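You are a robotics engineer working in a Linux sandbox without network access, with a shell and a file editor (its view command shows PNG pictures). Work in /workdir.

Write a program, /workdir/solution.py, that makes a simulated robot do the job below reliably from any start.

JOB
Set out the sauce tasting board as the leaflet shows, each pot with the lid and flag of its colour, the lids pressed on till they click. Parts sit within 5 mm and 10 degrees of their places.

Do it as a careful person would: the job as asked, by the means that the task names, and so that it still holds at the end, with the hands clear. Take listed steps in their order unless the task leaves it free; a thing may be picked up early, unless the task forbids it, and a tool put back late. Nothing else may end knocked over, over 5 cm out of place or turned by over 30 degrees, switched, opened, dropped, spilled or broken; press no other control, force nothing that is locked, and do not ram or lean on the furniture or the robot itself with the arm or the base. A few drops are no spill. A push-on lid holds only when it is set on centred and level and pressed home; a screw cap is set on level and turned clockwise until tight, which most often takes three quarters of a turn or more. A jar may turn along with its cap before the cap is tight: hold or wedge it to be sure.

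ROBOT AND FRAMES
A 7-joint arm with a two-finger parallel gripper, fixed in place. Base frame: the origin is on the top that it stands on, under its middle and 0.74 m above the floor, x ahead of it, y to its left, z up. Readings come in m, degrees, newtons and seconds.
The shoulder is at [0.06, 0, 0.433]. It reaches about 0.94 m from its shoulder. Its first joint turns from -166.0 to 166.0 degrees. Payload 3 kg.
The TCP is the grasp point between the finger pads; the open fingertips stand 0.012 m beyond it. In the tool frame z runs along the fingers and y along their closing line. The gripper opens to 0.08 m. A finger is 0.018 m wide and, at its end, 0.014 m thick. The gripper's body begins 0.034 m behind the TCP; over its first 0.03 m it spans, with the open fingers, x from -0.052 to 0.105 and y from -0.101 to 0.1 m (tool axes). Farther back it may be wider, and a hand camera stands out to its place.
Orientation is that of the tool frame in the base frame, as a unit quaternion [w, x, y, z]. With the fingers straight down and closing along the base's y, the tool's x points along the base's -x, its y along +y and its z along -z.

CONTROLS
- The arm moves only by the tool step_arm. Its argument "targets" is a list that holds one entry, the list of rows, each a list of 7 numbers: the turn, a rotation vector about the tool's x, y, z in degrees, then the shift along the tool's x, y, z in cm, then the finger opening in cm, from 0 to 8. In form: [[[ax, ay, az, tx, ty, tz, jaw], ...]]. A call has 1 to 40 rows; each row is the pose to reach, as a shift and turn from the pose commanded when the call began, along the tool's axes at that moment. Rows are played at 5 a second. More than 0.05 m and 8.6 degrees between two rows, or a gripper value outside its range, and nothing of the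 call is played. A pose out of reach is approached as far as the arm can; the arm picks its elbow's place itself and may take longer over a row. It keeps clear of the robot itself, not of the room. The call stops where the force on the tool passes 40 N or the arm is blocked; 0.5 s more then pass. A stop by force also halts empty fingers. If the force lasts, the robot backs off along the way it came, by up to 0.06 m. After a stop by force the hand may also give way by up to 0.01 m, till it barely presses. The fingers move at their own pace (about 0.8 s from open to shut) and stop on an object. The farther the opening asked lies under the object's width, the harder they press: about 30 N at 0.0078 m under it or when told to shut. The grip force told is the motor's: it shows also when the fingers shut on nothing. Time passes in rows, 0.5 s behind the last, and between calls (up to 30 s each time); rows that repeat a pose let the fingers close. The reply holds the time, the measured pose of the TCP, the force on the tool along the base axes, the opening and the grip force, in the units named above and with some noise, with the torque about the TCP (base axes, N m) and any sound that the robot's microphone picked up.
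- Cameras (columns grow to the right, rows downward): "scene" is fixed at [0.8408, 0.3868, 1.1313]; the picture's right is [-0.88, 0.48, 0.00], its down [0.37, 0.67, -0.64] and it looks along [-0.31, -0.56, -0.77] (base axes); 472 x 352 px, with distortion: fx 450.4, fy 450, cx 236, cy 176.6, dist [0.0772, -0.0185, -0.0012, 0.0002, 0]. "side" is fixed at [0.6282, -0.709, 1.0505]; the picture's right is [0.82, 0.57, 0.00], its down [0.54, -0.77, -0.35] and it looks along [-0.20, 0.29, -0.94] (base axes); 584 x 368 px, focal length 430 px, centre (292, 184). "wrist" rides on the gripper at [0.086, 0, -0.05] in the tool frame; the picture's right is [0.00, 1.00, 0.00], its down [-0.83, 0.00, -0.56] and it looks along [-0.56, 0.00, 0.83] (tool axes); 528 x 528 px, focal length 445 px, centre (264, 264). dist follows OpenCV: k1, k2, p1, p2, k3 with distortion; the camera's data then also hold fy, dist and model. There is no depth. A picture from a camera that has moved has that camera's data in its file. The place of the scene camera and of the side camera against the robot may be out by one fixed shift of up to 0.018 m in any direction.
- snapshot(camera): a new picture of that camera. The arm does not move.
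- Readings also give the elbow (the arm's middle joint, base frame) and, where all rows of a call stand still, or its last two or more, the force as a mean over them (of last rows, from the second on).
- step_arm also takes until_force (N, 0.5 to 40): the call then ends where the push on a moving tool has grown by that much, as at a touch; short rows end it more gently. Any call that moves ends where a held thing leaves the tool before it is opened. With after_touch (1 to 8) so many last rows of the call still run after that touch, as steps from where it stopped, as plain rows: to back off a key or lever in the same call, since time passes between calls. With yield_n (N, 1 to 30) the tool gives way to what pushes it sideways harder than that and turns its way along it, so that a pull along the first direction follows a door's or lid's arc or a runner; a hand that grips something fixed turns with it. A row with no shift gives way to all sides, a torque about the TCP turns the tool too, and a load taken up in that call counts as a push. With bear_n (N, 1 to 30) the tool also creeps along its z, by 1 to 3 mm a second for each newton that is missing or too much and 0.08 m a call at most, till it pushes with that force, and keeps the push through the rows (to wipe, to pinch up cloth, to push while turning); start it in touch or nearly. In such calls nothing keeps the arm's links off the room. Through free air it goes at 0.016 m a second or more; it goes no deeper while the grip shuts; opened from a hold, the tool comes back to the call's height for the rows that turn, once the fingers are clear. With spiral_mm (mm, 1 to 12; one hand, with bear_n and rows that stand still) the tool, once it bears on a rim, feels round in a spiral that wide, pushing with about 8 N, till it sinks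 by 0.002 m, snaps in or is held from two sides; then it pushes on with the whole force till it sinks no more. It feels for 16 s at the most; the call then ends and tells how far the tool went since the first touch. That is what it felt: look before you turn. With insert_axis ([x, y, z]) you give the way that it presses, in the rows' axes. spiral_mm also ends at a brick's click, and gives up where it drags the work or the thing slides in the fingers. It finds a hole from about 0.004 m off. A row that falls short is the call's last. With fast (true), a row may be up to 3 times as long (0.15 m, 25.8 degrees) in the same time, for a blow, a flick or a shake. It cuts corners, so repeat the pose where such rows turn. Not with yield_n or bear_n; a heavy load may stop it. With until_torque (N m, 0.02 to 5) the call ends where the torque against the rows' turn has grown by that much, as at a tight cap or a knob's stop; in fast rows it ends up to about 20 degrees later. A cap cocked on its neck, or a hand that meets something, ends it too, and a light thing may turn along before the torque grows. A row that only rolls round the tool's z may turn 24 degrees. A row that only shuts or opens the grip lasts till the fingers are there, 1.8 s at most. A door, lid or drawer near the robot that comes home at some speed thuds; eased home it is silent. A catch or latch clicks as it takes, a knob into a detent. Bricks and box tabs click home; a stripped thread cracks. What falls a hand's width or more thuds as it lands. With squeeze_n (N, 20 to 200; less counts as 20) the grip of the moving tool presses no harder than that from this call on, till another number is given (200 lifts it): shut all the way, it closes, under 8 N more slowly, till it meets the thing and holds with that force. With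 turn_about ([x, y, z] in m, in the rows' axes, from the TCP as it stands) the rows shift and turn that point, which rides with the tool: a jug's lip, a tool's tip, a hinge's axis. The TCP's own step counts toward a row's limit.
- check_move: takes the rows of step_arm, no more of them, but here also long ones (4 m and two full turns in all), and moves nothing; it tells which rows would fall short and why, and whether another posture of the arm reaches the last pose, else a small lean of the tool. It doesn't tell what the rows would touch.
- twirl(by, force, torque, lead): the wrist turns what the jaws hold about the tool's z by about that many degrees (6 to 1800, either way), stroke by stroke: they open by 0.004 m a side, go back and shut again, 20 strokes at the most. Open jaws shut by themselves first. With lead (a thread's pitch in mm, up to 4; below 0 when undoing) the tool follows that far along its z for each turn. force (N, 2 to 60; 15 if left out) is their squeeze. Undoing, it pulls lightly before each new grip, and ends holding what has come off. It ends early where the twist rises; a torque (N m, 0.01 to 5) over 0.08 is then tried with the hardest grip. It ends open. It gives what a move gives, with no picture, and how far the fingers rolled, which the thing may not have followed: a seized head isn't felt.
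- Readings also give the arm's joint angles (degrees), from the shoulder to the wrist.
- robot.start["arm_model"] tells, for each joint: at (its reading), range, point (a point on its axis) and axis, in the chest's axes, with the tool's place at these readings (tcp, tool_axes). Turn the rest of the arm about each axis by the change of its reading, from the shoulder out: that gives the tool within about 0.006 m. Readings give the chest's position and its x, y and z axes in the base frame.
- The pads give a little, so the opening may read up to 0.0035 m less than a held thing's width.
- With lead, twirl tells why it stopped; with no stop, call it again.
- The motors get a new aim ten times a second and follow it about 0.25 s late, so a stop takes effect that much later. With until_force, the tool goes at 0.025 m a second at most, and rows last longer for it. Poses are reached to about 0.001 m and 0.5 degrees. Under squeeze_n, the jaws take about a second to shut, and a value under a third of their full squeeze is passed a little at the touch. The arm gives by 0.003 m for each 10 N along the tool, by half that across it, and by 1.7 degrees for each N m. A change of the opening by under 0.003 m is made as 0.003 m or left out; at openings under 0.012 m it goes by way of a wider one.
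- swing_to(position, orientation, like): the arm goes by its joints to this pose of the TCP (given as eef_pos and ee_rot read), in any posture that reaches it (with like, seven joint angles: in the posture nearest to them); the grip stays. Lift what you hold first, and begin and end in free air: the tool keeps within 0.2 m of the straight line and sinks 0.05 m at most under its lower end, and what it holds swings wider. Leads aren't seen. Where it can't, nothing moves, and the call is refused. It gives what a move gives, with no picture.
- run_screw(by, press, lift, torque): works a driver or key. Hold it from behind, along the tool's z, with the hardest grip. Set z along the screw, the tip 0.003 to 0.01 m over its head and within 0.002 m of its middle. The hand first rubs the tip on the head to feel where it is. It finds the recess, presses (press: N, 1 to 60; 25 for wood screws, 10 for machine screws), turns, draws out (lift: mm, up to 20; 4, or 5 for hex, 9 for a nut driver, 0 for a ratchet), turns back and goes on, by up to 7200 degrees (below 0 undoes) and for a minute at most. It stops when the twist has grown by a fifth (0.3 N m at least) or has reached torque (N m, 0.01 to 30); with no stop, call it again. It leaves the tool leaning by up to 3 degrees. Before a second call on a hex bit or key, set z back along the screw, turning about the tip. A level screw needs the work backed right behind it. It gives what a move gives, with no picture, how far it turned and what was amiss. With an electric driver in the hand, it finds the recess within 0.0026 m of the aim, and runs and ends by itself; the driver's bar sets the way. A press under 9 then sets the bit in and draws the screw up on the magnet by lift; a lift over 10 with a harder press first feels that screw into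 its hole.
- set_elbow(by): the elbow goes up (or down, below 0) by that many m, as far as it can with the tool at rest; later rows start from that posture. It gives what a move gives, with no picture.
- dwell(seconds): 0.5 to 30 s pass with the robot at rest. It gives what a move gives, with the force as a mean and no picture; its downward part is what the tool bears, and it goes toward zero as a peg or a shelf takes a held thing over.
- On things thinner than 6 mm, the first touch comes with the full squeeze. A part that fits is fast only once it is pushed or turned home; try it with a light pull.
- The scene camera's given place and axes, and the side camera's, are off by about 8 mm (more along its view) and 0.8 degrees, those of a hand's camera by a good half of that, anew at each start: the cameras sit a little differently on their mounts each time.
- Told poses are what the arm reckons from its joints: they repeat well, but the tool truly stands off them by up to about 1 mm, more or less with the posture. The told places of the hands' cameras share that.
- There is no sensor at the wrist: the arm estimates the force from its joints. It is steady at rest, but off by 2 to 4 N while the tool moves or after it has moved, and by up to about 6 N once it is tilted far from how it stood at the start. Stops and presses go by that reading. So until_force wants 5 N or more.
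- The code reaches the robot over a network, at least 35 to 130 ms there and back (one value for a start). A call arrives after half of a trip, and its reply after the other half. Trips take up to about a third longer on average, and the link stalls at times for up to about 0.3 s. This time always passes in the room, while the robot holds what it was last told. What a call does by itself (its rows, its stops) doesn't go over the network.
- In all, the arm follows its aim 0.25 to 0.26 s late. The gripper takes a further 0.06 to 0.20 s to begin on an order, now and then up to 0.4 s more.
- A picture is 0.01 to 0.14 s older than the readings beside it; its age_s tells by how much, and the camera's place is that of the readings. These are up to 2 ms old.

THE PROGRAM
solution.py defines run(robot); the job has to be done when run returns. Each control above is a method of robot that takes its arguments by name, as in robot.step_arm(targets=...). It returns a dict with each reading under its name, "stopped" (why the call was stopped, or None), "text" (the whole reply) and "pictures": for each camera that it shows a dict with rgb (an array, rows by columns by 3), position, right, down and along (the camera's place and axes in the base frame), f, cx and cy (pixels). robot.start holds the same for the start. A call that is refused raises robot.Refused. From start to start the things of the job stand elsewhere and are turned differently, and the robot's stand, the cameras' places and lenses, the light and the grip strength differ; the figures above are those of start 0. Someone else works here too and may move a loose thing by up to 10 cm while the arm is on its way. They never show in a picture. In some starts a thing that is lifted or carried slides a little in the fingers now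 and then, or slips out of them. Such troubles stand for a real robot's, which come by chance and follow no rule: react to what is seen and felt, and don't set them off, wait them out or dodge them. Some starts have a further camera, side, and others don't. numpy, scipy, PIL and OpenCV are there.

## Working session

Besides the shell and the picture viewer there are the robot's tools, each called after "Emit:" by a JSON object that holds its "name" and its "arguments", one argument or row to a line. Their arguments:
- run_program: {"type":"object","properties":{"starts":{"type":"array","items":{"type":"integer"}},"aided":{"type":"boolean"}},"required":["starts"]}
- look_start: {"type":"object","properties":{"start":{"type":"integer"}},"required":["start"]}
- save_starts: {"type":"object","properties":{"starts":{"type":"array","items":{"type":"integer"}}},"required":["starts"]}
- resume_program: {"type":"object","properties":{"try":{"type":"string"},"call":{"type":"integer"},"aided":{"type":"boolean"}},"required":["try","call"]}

Start 0 reads:
t: 0.0
eef_pos: [0.4776, -0.0849, 0.2639]
ee_rot: [0.0, 0.0, 1.0, 0.0]
contact_force: [0.0, 0.0, 0.0]
moment: [0.0, 0.0, 0.0]
width: 0.08
finger_force: 0.1
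joint angles: [-10.0, -3.2, -1.5, 151.2, -0.2, 31.9, -11.4]
elbow: [0.123, -0.0128, 0.7529]
chest position: [-0.0, -0.0001, 0.433]
chest axes: [[1.0, -0.0002, 0.0], [0.0002, 1.0, 0.0], [0.0, 0.0, 1.0]]
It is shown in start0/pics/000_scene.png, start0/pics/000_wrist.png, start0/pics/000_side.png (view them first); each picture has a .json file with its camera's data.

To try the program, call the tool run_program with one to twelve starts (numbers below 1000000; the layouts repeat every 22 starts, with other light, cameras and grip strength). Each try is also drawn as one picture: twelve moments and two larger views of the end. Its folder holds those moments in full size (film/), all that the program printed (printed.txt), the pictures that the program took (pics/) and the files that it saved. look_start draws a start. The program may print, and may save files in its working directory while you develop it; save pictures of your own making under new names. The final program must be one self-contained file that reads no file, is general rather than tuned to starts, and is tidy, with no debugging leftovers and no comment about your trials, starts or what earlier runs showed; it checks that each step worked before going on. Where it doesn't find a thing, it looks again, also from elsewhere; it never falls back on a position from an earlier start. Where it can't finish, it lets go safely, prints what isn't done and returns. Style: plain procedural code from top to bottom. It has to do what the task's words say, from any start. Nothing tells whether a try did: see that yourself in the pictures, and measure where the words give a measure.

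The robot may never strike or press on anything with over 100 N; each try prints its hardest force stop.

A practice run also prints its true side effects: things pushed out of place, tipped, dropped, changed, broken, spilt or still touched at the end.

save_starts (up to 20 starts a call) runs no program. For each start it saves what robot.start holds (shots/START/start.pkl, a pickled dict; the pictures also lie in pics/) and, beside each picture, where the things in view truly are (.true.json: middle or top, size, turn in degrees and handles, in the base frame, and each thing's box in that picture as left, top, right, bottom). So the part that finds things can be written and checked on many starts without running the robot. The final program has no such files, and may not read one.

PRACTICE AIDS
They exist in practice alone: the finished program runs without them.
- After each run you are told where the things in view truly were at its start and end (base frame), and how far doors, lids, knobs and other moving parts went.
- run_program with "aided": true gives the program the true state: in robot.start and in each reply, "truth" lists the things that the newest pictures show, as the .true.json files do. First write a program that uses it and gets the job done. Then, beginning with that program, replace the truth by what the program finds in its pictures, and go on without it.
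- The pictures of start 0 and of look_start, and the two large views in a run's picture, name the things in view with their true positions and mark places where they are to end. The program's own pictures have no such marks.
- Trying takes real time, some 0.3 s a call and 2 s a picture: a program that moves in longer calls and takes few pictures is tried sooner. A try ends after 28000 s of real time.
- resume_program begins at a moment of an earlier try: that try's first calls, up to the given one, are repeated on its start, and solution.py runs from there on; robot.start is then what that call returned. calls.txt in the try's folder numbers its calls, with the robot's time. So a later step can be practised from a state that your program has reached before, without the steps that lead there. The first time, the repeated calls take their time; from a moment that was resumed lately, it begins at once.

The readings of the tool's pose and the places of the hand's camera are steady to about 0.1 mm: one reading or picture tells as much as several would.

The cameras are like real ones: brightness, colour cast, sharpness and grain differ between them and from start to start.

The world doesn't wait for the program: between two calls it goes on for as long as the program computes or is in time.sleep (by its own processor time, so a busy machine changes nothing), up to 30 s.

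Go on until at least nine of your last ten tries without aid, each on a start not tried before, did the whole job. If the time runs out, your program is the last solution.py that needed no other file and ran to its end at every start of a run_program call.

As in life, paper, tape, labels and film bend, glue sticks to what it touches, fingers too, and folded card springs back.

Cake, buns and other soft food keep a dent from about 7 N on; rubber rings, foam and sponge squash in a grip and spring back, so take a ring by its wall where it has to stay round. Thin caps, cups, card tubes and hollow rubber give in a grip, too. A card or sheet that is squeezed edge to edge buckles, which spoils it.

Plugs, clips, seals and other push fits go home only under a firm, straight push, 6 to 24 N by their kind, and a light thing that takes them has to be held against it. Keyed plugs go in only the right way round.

```bash
cd /workdir; ls -laR . | head -50; cat start0/pics/*.json; nproc; python3 -c "import cv2, scipy, numpy; print(cv2.__version__, scipy.__version__, numpy.__version__)"; pip list 2>/dev/null
```

```text
.:
total 16
drwxr-xr-x  4 agent agent 4096 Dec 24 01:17 .
drwxr-xr-x 22 root  root  4096 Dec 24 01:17 ..
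drwxr-xr-x  2 agent agent 4096 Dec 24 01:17 pics
drwxr-xr-x  3 agent agent 4096 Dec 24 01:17 start0

./pics:
total 8
drwxr-xr-x 2 agent agent 4096 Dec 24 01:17 .
drwxr-xr-x 4 agent agent 4096 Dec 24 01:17 ..

./start0:
total 12
drwxr-xr-x 3 agent agent 4096 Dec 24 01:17 .
drwxr-xr-x 4 agent agent 4096 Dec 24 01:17 ..
drwxr-xr-x 2 agent agent 4096 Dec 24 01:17 pics

./start0/pics:
total 1020
drwxr-xr-x 2 agent agent   4096 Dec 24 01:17 .
drwxr-xr-x 3 agent agent   4096 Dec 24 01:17 ..
-rw-r--r-- 1 agent agent    276 Jan  1  1970 000_scene.json
-rw-r--r-- 1 agent agent 262895 Jan  1  1970 000_scene.png
-rw-r--r-- 1 agent agent    196 Jan  1  1970 000_side.json
-rw-r--r-- 1 agent agent 380744 Jan  1  1970 000_side.png
-rw-r--r-- 1 agent agent    196 Jan  1  1970 000_wrist.json
-rw-r--r-- 1 agent agent 376156 Jan  1  1970 000_wrist.png
{"position": [0.8408, 0.3868, 1.1313], "right": [-0.8756, 0.483, 0.0], "down": [0.3706, 0.6719, -0.6413], "along": [-0.3097, -0.5615, -0.7673], "f": 450.4, "cx": 236.0, "cy": 176.6, "fy": 450.0, "dist": [0.0772, -0.0185, -0.0012, 0.0002, 0], "model": "radial", "age_s": 0.093}{"position": [0.6282, -0.709, 1.0505], "right": [0.819, 0.5738, 0.0], "down": [0.5375, -0.7672, -0.3499], "along": [-0.2008, 0.2866, -0.9368], "f": 429.6, "cx": 292.0, "cy": 184.0, "age_s": 0.088}{"position": [0.3924, -0.0838, 0.3133], "right": [0.0002, 1.0, 0.0005], "down": [0.8261, -0.0004, 0.5636], "along": [0.5636, 0.0003, -0.8261], "f": 444.8, "cx": 264.0, "cy": 264.0, "age_s": 0.094}2
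4.12.0 1.16.1 2.3.5
```

View /workdir/start0/pics/000_scene.png

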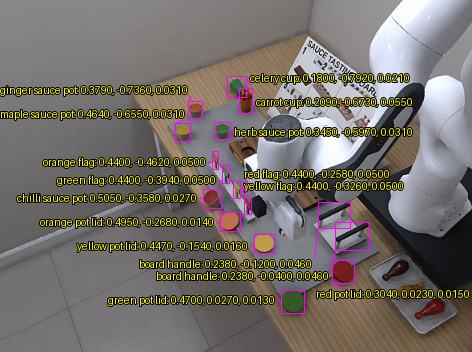

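View /workdir/start0/pics/000_wrist.png

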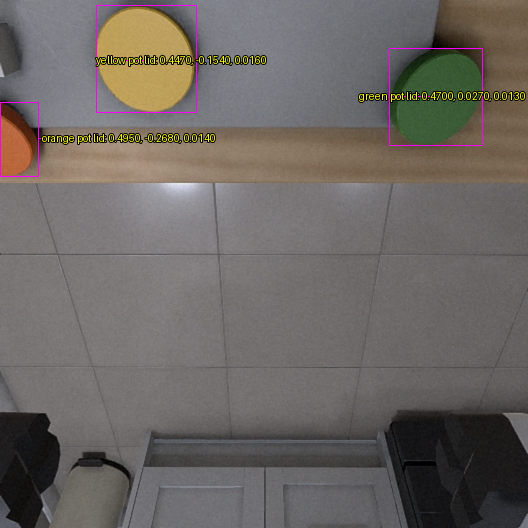

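View /workdir/start0/pics/000_side.png

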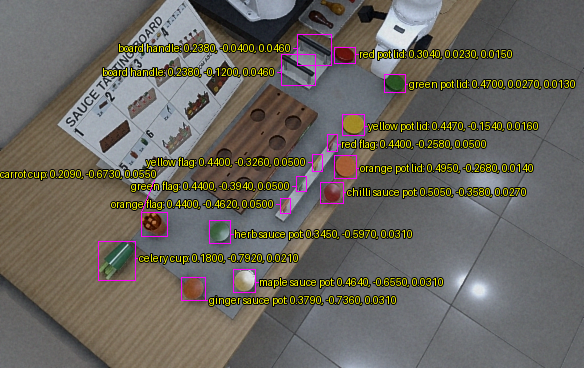

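Emit:
{"name": "save_starts", "arguments": {
  "starts": [0,1,2,3,4,5,6,7,8,9,10,11,12,13,14,15,16,17,18,19]
}}

```text
shots/0: start.pkl, pics/000_scene.true.json, pics/000_wrist.true.json, pics/000_side.true.json
shots/1: start.pkl, pics/000_scene.true.json, pics/000_wrist.true.json, pics/000_side.true.json
shots/2: start.pkl, pics/000_scene.true.json, pics/000_wrist.true.json, pics/000_side.true.json
shots/3: start.pkl, pics/000_scene.true.json, pics/000_wrist.true.json, pics/000_side.true.json
shots/4: start.pkl, pics/000_scene.true.json, pics/000_wrist.true.json, pics/000_side.true.json
shots/5: start.pkl, pics/000_scene.true.json, pics/000_wrist.true.json, pics/000_side.true.json
shots/6: start.pkl, pics/000_scene.true.json, pics/000_wrist.true.json, pics/000_side.true.json
shots/7: start.pkl, pics/000_scene.true.json, pics/000_wrist.true.json, pics/000_side.true.json
shots/8: start.pkl, pics/000_scene.true.json, pics/000_wrist.true.json, pics/000_side.true.json
shots/9: start.pkl, pics/000_scene.true.json, pics/000_wrist.true.json, pics/000_side.true.json
shots/10: start.pkl, pics/000_scene.true.json, pics/000_wrist.true.json, pics/000_side.true.json
shots/11: start.pkl, pics/000_scene.true.json, pics/000_wrist.true.json, pics/000_side.true.json
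shots/12: start.pkl, pics/000_scene.true.json, pics/000_wrist.true.json, pics/000_side.true.json
shots/13: start.pkl, pics/000_scene.true.json, pics/000_wrist.true.json, pics/000_side.true.json
shots/14: start.pkl, pics/000_scene.true.json, pics/000_wrist.true.json, pics/000_side.true.json
shots/15: start.pkl, pics/000_scene.true.json, pics/000_wrist.true.json, pics/000_side.true.json
shots/16: start.pkl, pics/000_scene.true.json, pics/000_wrist.true.json, pics/000_side.true.json
shots/17: start.pkl, pics/000_scene.true.json, pics/000_wrist.true.json, pics/000_side.true.json
shots/18: start.pkl, pics/000_scene.true.json, pics/000_wrist.true.json, pics/000_side.true.json
shots/19: start.pkl, pics/000_scene.true.json, pics/000_wrist.true.json, pics/000_side.true.json
```

Emit:
{"name": "look_start", "arguments": {
  "start": 1
}}

```text
t: 0.0
eef_pos: [0.1516, -0.3836, 0.2699]
ee_rot: [0.0, 0.001, 1.0, 0.0]
contact_force: [0.0, 0.0, 0.0]
moment: [0.0, 0.0, 0.0]
width: 0.0799
finger_force: 0.1
joint angles: [-76.1, -9.0, -0.5, 156.8, -0.2, 32.1, -76.4]
elbow: [0.067, -0.0311, 0.7582]
chest position: [0.0, -0.0, 0.433]
chest axes: [[1.0, -0.0002, 0.0], [0.0002, 1.0, 0.0], [0.0, 0.0, 1.0]]
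pictures: runs/002_start1/pics/000_scene.png, runs/002_start1/pics/000_wrist.png, runs/002_start1/pics/000_side.png
```

Emit:
{"name": "save_starts", "arguments": {
  "starts": [20,21,22,23,24,25,26,27,28,29,30,31,32,33,34,35,36,37,38,39]
}}

```text
shots/20: start.pkl, pics/000_scene.true.json, pics/000_wrist.true.json, pics/000_side.true.json
shots/21: start.pkl, pics/000_scene.true.json, pics/000_wrist.true.json, pics/000_side.true.json
shots/22: start.pkl, pics/000_scene.true.json, pics/000_wrist.true.json, pics/000_side.true.json
shots/23: start.pkl, pics/000_scene.true.json, pics/000_wrist.true.json, pics/000_side.true.json
shots/24: start.pkl, pics/000_scene.true.json, pics/000_wrist.true.json, pics/000_side.true.json
shots/25: start.pkl, pics/000_scene.true.json, pics/000_wrist.true.json, pics/000_side.true.json
shots/26: start.pkl, pics/000_scene.true.json, pics/000_wrist.true.json, pics/000_side.true.json
shots/27: start.pkl, pics/000_scene.true.json, pics/000_wrist.true.json, pics/000_side.true.json
shots/28: start.pkl, pics/000_scene.true.json, pics/000_wrist.true.json, pics/000_side.true.json
shots/29: start.pkl, pics/000_scene.true.json, pics/000_wrist.true.json, pics/000_side.true.json
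shots/30: start.pkl, pics/000_scene.true.json, pics/000_wrist.true.json, pics/000_side.true.json
shots/31: start.pkl, pics/000_scene.true.json, pics/000_wrist.true.json, pics/000_side.true.json
shots/32: start.pkl, pics/000_scene.true.json, pics/000_wrist.true.json, pics/000_side.true.json
shots/33: start.pkl, pics/000_scene.true.json, pics/000_wrist.true.json, pics/000_side.true.json
shots/34: start.pkl, pics/000_scene.true.json, pics/000_wrist.true.json, pics/000_side.true.json
shots/35: start.pkl, pics/000_scene.true.json, pics/000_wrist.true.json, pics/000_side.true.json
shots/36: start.pkl, pics/000_scene.true.json, pics/000_wrist.true.json, pics/000_side.true.json
shots/37: start.pkl, pics/000_scene.true.json, pics/000_wrist.true.json, pics/000_side.true.json
shots/38: start.pkl, pics/000_scene.true.json, pics/000_wrist.true.json, pics/000_side.true.json
shots/39: start.pkl, pics/000_scene.true.json, pics/000_wrist.true.json, pics/000_side.true.json
```

```bash
cd /workdir; ls -R shots/0 runs; cat shots/0/pics/000_side.true.json; echo; python3 -c "
import pickle
s=pickle.load(open('shots/0/start.pkl','rb'))
for k,v in s.items():
    if k!='pictures': print(k,v)
for k,v in s['pictures'].items(): print(k,{a:b for a,b in v.items() if a!='rgb'},v['rgb'].shape)
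"
```

```text
runs:
002_start1

runs/002_start1:
pics

runs/002_start1/pics:
000_scene.json
000_scene.png
000_side.json
000_side.png
000_wrist.json
000_wrist.png

shots/0:
pics
start.pkl

shots/0/pics:
000_scene.json
000_scene.png
000_scene.true.json
000_side.json
000_side.png
000_side.true.json
000_wrist.json
000_wrist.png
000_wrist.true.json
{"time_s": 0.0, "things": [{"name": "maple sauce pot", "centre": [0.464, -0.655, 0.031], "size": [0.051, 0.051, 0.042], "yaw": 17.0, "tilt": 0, "foot_top_z": [0.01, 0.052], "box": [233, 269, 255, 292]}, {"name": "yellow flag", "centre": [0.44, -0.326, 0.05], "size": [0.036, 0.004, 0.08], "yaw": 90.0, "tilt": 0, "foot_top_z": [0.01, 0.09], "box": [312, 154, 322, 171]}, {"name": "ginger sauce pot", "centre": [0.379, -0.736, 0.031], "size": [0.051, 0.051, 0.042], "yaw": 34.0, "tilt": 0, "foot_top_z": [0.01, 0.052], "box": [181, 277, 205, 300]}, {"name": "orange flag", "centre": [0.44, -0.462, 0.05], "size": [0.036, 0.004, 0.08], "yaw": 90.0, "tilt": 0, "foot_top_z": [0.01, 0.09], "box": [280, 198, 290, 213]}, {"name": "chilli sauce pot", "centre": [0.505, -0.358, 0.027], "size": [0.051, 0.051, 0.042], "yaw": 142.0, "tilt": 22, "foot_top_z": [-0.006, 0.059], "box": [320, 182, 343, 203]}, {"name": "red flag", "centre": [0.44, -0.258, 0.05], "size": [0.036, 0.004, 0.08], "yaw": 90.0, "tilt": 0, "foot_top_z": [0.01, 0.09], "box": [327, 134, 337, 151]}, {"name": "herb sauce pot", "centre": [0.345, -0.597, 0.031], "size": [0.051, 0.051, 0.042], "yaw": 90.0, "tilt": 0, "foot_top_z": [0.01, 0.052], "box": [209, 220, 230, 243]}, {"name": "green flag", "centre": [0.44, -0.394, 0.05], "size": [0.036, 0.004, 0.08], "yaw": 90.0, "tilt": 0, "foot_top_z": [0.01, 0.09], "box": [296, 176, 306, 191]}, {"name": "celery cup", "centre": [0.18, -0.792, 0.021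], "size": [0.046, 0.046, 0.091], "yaw": -160.0, "tilt": 86, "foot_top_z": [-0.009, 0.052], "box": [98, 241, 135, 280]}, {"name": "carrot cup", "centre": [0.209, -0.673, 0.055], "size": [0.046, 0.046, 0.091], "yaw": 3.0, "tilt": 0, "foot_top_z": [0.01, 0.101], "box": [141, 212, 167, 236]}, {"name": "board handle", "centre": [0.238, -0.12, 0.046], "size": [0.014, 0.104, 0.071], "yaw": 90.0, "tilt": 0, "foot_top_z": [0.01, 0.081], "box": [281, 54, 315, 85]}, {"name": "board handle", "centre": [0.238, -0.04, 0.046], "size": [0.014, 0.104, 0.071], "yaw": 90.0, "tilt": 0, "foot_top_z": [0.01, 0.081], "box": [297, 34, 331, 65]}, {"name": "yellow pot lid", "centre": [0.447, -0.154, 0.016], "size": [0.058, 0.058, 0.012], "yaw": -176.0, "tilt": 0, "foot_top_z": [0.01, 0.022], "box": [342, 114, 364, 135]}, {"name": "orange pot lid", "centre": [0.495, -0.268, 0.014], "size": [0.058, 0.058, 0.012], "yaw": 157.0, "tilt": 18, "foot_top_z": [-0.003, 0.032], "box": [334, 155, 356, 178]}, {"name": "red pot lid", "centre": [0.304, 0.023, 0.015], "size": [0.058, 0.058, 0.012], "yaw": 1.0, "tilt": 19, "foot_top_z": [0.0, 0.03], "box": [334, 47, 355, 63]}, {"name": "green pot lid", "centre": [0.47, 0.027, 0.013], "size": [0.058, 0.058, 0.012], "yaw": -78.0, "tilt": 14, "foot_top_z": [-0.002, 0.027], "box": [384, 74, 405, 92]}]}
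stopped None
text t: 0.0
eef_pos: [0.4776, -0.0849, 0.2639]
ee_rot: [0.0, 0.0, 1.0, 0.0]
contact_force: [0.0, 0.0, 0.0]
moment: [0.0, 0.0, 0.0]
width: 0.08
finger_force: 0.1
joint angles: [-10.0, -3.2, -1.5, 151.2, -0.2, 31.9, -11.4]
elbow: [0.123, -0.0128, 0.7529]
chest position: [-0.0, -0.0001, 0.433]
chest axes: [[1.0, -0.0002, 0.0], [0.0002, 1.0, 0.0], [0.0, 0.0, 1.0]]
t 0.0
eef_pos [0.4776, -0.0849, 0.2639]
ee_rot [0.0, 0.0, 1.0, 0.0]
contact_force [0.0, 0.0, 0.0]
moment [0.0, 0.0, 0.0]
width 0.08
finger_force 0.1
joint angles [-10.0, -3.2, -1.5, 151.2, -0.2, 31.9, -11.4]
elbow [0.123, -0.0128, 0.7529]
chest position [-0.0, -0.0001, 0.433]
chest axes [[1.0, -0.0002, 0.0], [0.0002, 1.0, 0.0], [0.0, 0.0, 1.0]]
arm_model {'at': [-10.0, -3.21, -1.53, 151.25, -0.17, 31.93, -11.37], 'range': [[-164.0, 164.0], [-99.0, 99.0], [-164.0, 164.0], [6.0, 174.0], [-164.0, 164.0], [-33.0, 179.0], [-209.0, 119.0]], 'point': [[0.06, 0.0, 0.0], [0.06, 0.0, 0.0], [0.0426, 0.0031, 0.3155], [0.1233, -0.0134, 0.3202], [0.3911, -0.0676, 0.038], [0.3911, -0.0676, 0.038], [0.4774, -0.085, -0.0689]], 'axis': [[0.0, 0.0, 1.0], [0.1737, 0.9848, 0.0], [-0.0552, 0.0097, 0.9984], [0.1999, 0.9798, 0.0015], [0.5189, -0.1046, -0.8484], [0.1975, 0.9803, 0.0], [0.0006, -0.0001, -1.0]], 'slides': [False, False, False, False, False, False, False], 'tcp': [0.4775, -0.085, -0.1689], 'tool_axes': [[-1.0, 0.0003, -0.0006], [0.0003, 1.0, -0.0001], [0.0006, -0.0001, -1.0]]}
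scene {'position': array([0.8408, 0.3868, 1.1313]), 'right': array([-0.8756,  0.483 ,  0.    ]), 'down': array([ 0.3706,  0.6719, -0.6413]), 'along': array([-0.3097, -0.5615, -0.7673]), 'f': 450.4, 'cx': 236.0, 'cy': 176.6, 'fy': 450.0, 'dist': array([ 0.0772, -0.0185, -0.0012,  0.0002,  0.    ]), 'model': 'radial', 'age_s': 0.093} (352, 472, 3)
wrist {'position': array([ 0.3924, -0.0838,  0.3133]), 'right': array([2.e-04, 1.e+00, 5.e-04]), 'down': array([ 8.261e-01, -4.000e-04,  5.636e-01]), 'along': array([ 5.636e-01,  3.000e-04, -8.261e-01]), 'f': 444.8, 'cx': 264.0, 'cy': 264.0, 'age_s': 0.094} (528, 528, 3)
side {'position': array([ 0.6282, -0.709 ,  1.0505]), 'right': array([0.819 , 0.5738, 0.    ]), 'down': array([ 0.5375, -0.7672, -0.3499]), 'along': array([-0.2008,  0.2866, -0.9368]), 'f': 429.6, 'cx': 292.0, 'cy': 184.0, 'age_s': 0.088} (368, 584, 3)
```

```bash
cd /workdir; mkdir -p v; cat > mont.py <<'E'
import pickle,cv2,numpy as np,sys
def mont(ims,n,w=None,h=None):
    h=h or max(i.shape[0] for i in ims); w=w or max(i.shape[1] for i in ims)
    r=(len(ims)+n-1)//n
    M=np.zeros((r*h,n*w,3),np.uint8)
    for k,i in enumerate(ims):
        M[k//n*h:k//n*h+i.shape[0],k%n*w:k%n*w+i.shape[1]]=i
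    return M
if __name__=='__main__':
  for cam in ['scene','side']:
    for b in range(0,24,6):
        ims=[]
        for s in range(b,b+6):
            p=pickle.load(open(f'shots/{s}/start.pkl','rb'))['pictures']
            if cam in p:
                i=p[cam]['rgb'][:,:,::-1].copy(); cv2.putText(i,str(s),(5,20),0,.7,(0,255,255),2); ims.append(i)
        cv2.imwrite(f'v/{cam}{b}.png',mont(ims,3))
E
python3 mont.py; python3 -c "
import pickle,cv2
for s in range(40):
    p=pickle.load(open(f'shots/{s}/start.pkl','rb'))
    print(s,p['eef_pos'],[(k,v['rgb'].shape[:2],v['f'],list(v['position'].round(2)), 'dist' in v) for k,v in p['pictures'].items()])
p=pickle.load(open(f'shots/0/start.pkl','rb'))['pictures']
cv2.imwrite('v/a.png',cv2.resize(p['side']['rgb'][:320,40:420,::-1],None,fx=4,fy=4,interpolation=cv2.INTER_CUBIC))
" | sed 's/np.float64//g'
```

```text
0 [0.4776, -0.0849, 0.2639] [('scene', (352, 472), 450.4, [(0.84), (0.39), (1.13)], True), ('wrist', (528, 528), 444.8, [(0.39), (-0.08), (0.31)], False), ('side', (368, 584), 429.6, [(0.63), (-0.71), (1.05)], False)]
1 [0.1516, -0.3836, 0.2699] [('scene', (352, 472), 326.9, [(0.64), (0.25), (0.87)], True), ('wrist', (528, 528), 444.8, [(0.06), (-0.38), (0.32)], False), ('side', (368, 584), 505.5, [(0.79), (-0.27), (1.41)], False)]
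2 [0.1978, -0.3758, 0.335] [('scene', (352, 472), 464.1, [(0.94), (0.6), (0.79)], True), ('wrist', (528, 528), 444.8, [(0.11), (-0.37), (0.38)], False), ('side', (368, 584), 423.0, [(0.57), (-0.43), (1.07)], False)]
3 [0.1364, -0.399, 0.2695] [('scene', (352, 472), 302.9, [(0.66), (0.12), (0.85)], True), ('wrist', (528, 528), 444.8, [(0.05), (-0.4), (0.32)], False), ('side', (368, 584), 369.3, [(0.32), (-0.49), (1.05)], False)]
4 [0.3146, -0.3689, 0.3388] [('scene', (352, 472), 320.6, [(0.79), (0.23), (0.78)], True), ('wrist', (528, 528), 444.8, [(0.23), (-0.37), (0.39)], False), ('side', (368, 584), 420.2, [(0.7), (-0.42), (1.06)], False)]
5 [-0.0176, -0.4078, 0.327] [('scene', (352, 472), 441.0, [(0.7), (0.35), (1.23)], True), ('wrist', (528, 528), 444.8, [(-0.1), (-0.41), (0.37)], False), ('side', (368, 584), 358.9, [(0.49), (-0.36), (1.13)], False)]
6 [0.5331, -0.0265, 0.3533] [('scene', (352, 472), 327.6, [(-0.11), (-0.8), (0.77)], True), ('wrist', (528, 528), 444.8, [(0.45), (-0.02), (0.4)], False), ('side', (368, 584), 485.1, [(0.81), (-0.67), (1.34)], False)]
7 [0.4846, -0.0199, 0.3443] [('scene', (352, 472), 464.1, [(0.9), (0.13), (1.22)], True), ('wrist', (528, 528), 444.8, [(0.4), (-0.02), (0.39)], False), ('side', (368, 584), 352.7, [(0.57), (-0.68), (1.03)], False)]
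8 [0.3669, 0.3173, 0.2832] [('scene', (352, 472), 464.1, [(-0.55), (1.07), (1.35)], True), ('wrist', (528, 528), 444.8, [(0.28), (0.32), (0.33)], False), ('side', (368, 584), 473.8, [(0.46), (0.8), (1.02)], False)]
9 [0.1451, -0.4157, 0.2591] [('scene', (352, 472), 336.0, [(0.82), (0.12), (0.86)], True), ('wrist', (528, 528), 444.8, [(0.06), (-0.42), (0.31)], False), ('side', (368, 584), 464.3, [(0.58), (-0.37), (1.09)], False)]
10 [0.2174, -0.3899, 0.2902] [('scene', (352, 472), 363.4, [(0.95), (0.2), (0.62)], True), ('wrist', (528, 528), 444.8, [(0.13), (-0.39), (0.34)], False), ('side', (368, 584), 318.7, [(0.39), (-0.51), (1.09)], False)]
11 [0.3091, 0.2777, 0.3631] [('scene', (352, 472), 464.1, [(0.34), (1.1), (0.82)], True), ('wrist', (528, 528), 444.8, [(0.22), (0.28), (0.41)], False), ('side', (368, 584), 441.7, [(0.59), (-0.01), (1.1)], False)]
12 [0.1011, -0.3711, 0.3428] [('scene', (352, 472), 464.1, [(0.98), (0.49), (0.92)], True), ('wrist', (528, 528), 444.8, [(0.02), (-0.37), (0.39)], False), ('side', (368, 584), 387.3, [(0.6), (-0.15), (1.05)], False)]
13 [0.2874, -0.3721, 0.2877] [('scene', (352, 472), 338.9, [(0.61), (0.32), (0.72)], True), ('wrist', (528, 528), 444.8, [(0.2), (-0.37), (0.34)], False), ('side', (368, 584), 391.4, [(0.63), (-0.28), (1.05)], False)]
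14 [0.1395, -0.4459, 0.3212] [('scene', (352, 472), 418.3, [(0.69), (0.31), (1.21)], True), ('wrist', (528, 528), 444.8, [(0.05), (-0.45), (0.37)], False), ('side', (368, 584), 363.0, [(0.68), (-0.27), (1.06)], False)]
15 [0.002, -0.4947, 0.3454] [('scene', (352, 472), 315.1, [(0.55), (0.14), (0.92)], True), ('wrist', (528, 528), 444.8, [(-0.08), (-0.5), (0.4)], False), ('side', (368, 584), 386.6, [(0.57), (-0.43), (1.07)], False)]
16 [0.433, -0.1879, 0.3109] [('scene', (352, 472), 394.8, [(0.95), (0.19), (0.74)], True), ('wrist', (528, 528), 444.8, [(0.35), (-0.19), (0.36)], False), ('side', (368, 584), 391.6, [(0.61), (-0.44), (1.12)], False)]
17 [0.3334, -0.4265, 0.3267] [('scene', (352, 472), 464.1, [(0.97), (0.39), (1.03)], True), ('wrist', (528, 528), 444.8, [(0.25), (-0.43), (0.38)], False), ('side', (368, 584), 407.4, [(0.66), (-0.38), (1.03)], False)]
18 [0.4679, 0.1277, 0.3192] [('scene', (352, 472), 352.6, [(0.49), (0.98), (0.77)], True), ('wrist', (528, 528), 444.8, [(0.38), (0.13), (0.37)], False), ('side', (368, 584), 505.5, [(0.66), (0.41), (1.03)], False)]
19 [0.1137, -0.4598, 0.333] [('scene', (352, 472), 377.4, [(0.88), (-0.79), (0.79)], True), ('wrist', (528, 528), 444.8, [(0.03), (-0.46), (0.38)], False), ('side', (368, 584), 505.5, [(0.82), (-0.13), (1.33)], False)]
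20 [0.0477, -0.67, 0.2659] [('scene', (352, 472), 345.2, [(0.87), (0.27), (0.62)], True), ('wrist', (528, 528), 444.8, [(-0.04), (-0.67), (0.32)], False), ('side', (368, 584), 343.0, [(0.73), (-0.3), (1.04)], False)]
21 [0.3603, -0.3754, 0.2984] [('scene', (352, 472), 390.2, [(0.86), (0.13), (0.82)], True), ('wrist', (528, 528), 444.8, [(0.27), (-0.38), (0.35)], False), ('side', (368, 584), 505.5, [(1.41), (0.86), (0.73)], False)]
22 [0.4319, -0.1417, 0.2954] [('scene', (352, 472), 342.1, [(-0.13), (-0.82), (0.82)], True), ('wrist', (528, 528), 444.8, [(0.35), (-0.14), (0.35)], False), ('side', (368, 584), 505.5, [(0.79), (-0.04), (1.38)], False)]
23 [0.1008, -0.4019, 0.264] [('scene', (352, 472), 362.0, [(0.75), (0.37), (0.69)], True), ('wrist', (528, 528), 444.8, [(0.02), (-0.4), (0.31)], False), ('side', (368, 584), 368.9, [(0.71), (-0.49), (1.05)], False)]
24 [0.3609, -0.3244, 0.2793] [('scene', (352, 472), 464.1, [(0.99), (0.55), (0.83)], True), ('wrist', (528, 528), 444.8, [(0.28), (-0.32), (0.33)], False), ('side', (368, 584), 349.1, [(0.6), (-0.61), (1.03)], False)]
25 [0.0358, -0.385, 0.3102] [('scene', (352, 472), 358.1, [(0.77), (-0.82), (0.83)], True), ('wrist', (528, 528), 444.8, [(-0.05), (-0.39), (0.36)], False), ('side', (368, 584), 505.5, [(0.66), (-0.26), (1.38)], False)]
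26 [0.338, -0.3541, 0.3285] [('scene', (352, 472), 340.7, [(0.88), (0.26), (0.68)], True), ('wrist', (528, 528), 444.8, [(0.25), (-0.35), (0.38)], False), ('side', (368, 584), 505.5, [(0.56), (-0.84), (1.35)], False)]
27 [0.4826, -0.0556, 0.3388] [('scene', (352, 472), 354.4, [(0.85), (-0.78), (0.85)], True), ('wrist', (528, 528), 444.8, [(0.4), (-0.06), (0.39)], False), ('side', (368, 584), 505.5, [(0.75), (-0.44), (1.4)], False)]
28 [0.4808, -0.0653, 0.2992] [('scene', (352, 472), 366.1, [(-0.08), (-0.7), (0.85)], True), ('wrist', (528, 528), 444.8, [(0.39), (-0.07), (0.35)], False), ('side', (368, 584), 382.1, [(0.67), (-0.45), (1.05)], False)]
29 [-0.0011, -0.4721, 0.3555] [('scene', (352, 472), 324.4, [(0.67), (0.24), (0.75)], True), ('wrist', (528, 528), 444.8, [(-0.09), (-0.47), (0.41)], False), ('side', (368, 584), 404.0, [(0.59), (-0.31), (1.06)], False)]
30 [0.5009, 0.249, 0.2985] [('scene', (352, 472), 312.6, [(-0.06), (0.76), (0.86)], True), ('wrist', (528, 528), 444.8, [(0.42), (0.25), (0.35)], False), ('side', (368, 584), 378.1, [(0.59), (0.74), (1.04)], False)]
31 [0.3868, -0.2818, 0.348] [('scene', (352, 472), 364.9, [(0.88), (0.27), (0.67)], True), ('wrist', (528, 528), 444.8, [(0.3), (-0.28), (0.4)], False), ('side', (368, 584), 505.5, [(0.76), (-0.39), (1.4)], False)]
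32 [0.1511, -0.4307, 0.3246] [('scene', (352, 472), 429.2, [(0.86), (0.32), (1.14)], True), ('wrist', (528, 528), 444.8, [(0.07), (-0.43), (0.37)], False), ('side', (368, 584), 505.5, [(0.67), (-0.72), (1.37)], False)]
33 [0.4929, 0.0555, 0.3248] [('scene', (352, 472), 383.1, [(0.48), (0.81), (0.65)], True), ('wrist', (528, 528), 444.8, [(0.41), (0.06), (0.37)], False), ('side', (368, 584), 505.5, [(0.54), (0.29), (1.43)], False)]
34 [-0.0105, -0.3844, 0.3634] [('scene', (352, 472), 313.8, [(0.74), (-0.81), (0.88)], True), ('wrist', (528, 528), 444.8, [(-0.1), (-0.38), (0.41)], False), ('side', (368, 584), 396.2, [(0.59), (-0.2), (1.06)], False)]
35 [0.3573, -0.2985, 0.2978] [('scene', (352, 472), 395.6, [(0.61), (-0.86), (0.9)], True), ('wrist', (528, 528), 444.8, [(0.27), (-0.3), (0.35)], False), ('side', (368, 584), 395.9, [(0.7), (-0.14), (1.0)], False)]
36 [0.4562, -0.1162, 0.2889] [('scene', (352, 472), 368.3, [(0.81), (-0.84), (0.9)], True), ('wrist', (528, 528), 444.8, [(0.37), (-0.12), (0.34)], False), ('side', (368, 584), 465.3, [(0.78), (-0.08), (1.37)], False)]
37 [0.4515, -0.1775, 0.3384] [('scene', (352, 472), 374.0, [(0.81), (-0.82), (0.81)], True), ('wrist', (528, 528), 444.8, [(0.37), (-0.18), (0.39)], False), ('side', (368, 584), 500.5, [(0.81), (-0.1), (1.31)], False)]
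38 [0.4717, -0.2417, 0.2805] [('scene', (352, 472), 375.5, [(-0.1), (-0.84), (0.85)], True), ('wrist', (528, 528), 444.8, [(0.39), (-0.24), (0.33)], False), ('side', (368, 584), 505.5, [(0.74), (-0.31), (1.45)], False)]
39 [0.4949, 0.0082, 0.3305] [('scene', (352, 472), 385.1, [(0.95), (0.22), (0.65)], True), ('wrist', (528, 528), 444.8, [(0.41), (0.01), (0.38)], False), ('side', (368, 584), 430.3, [(0.74), (-0.25), (1.01)], False)]
```

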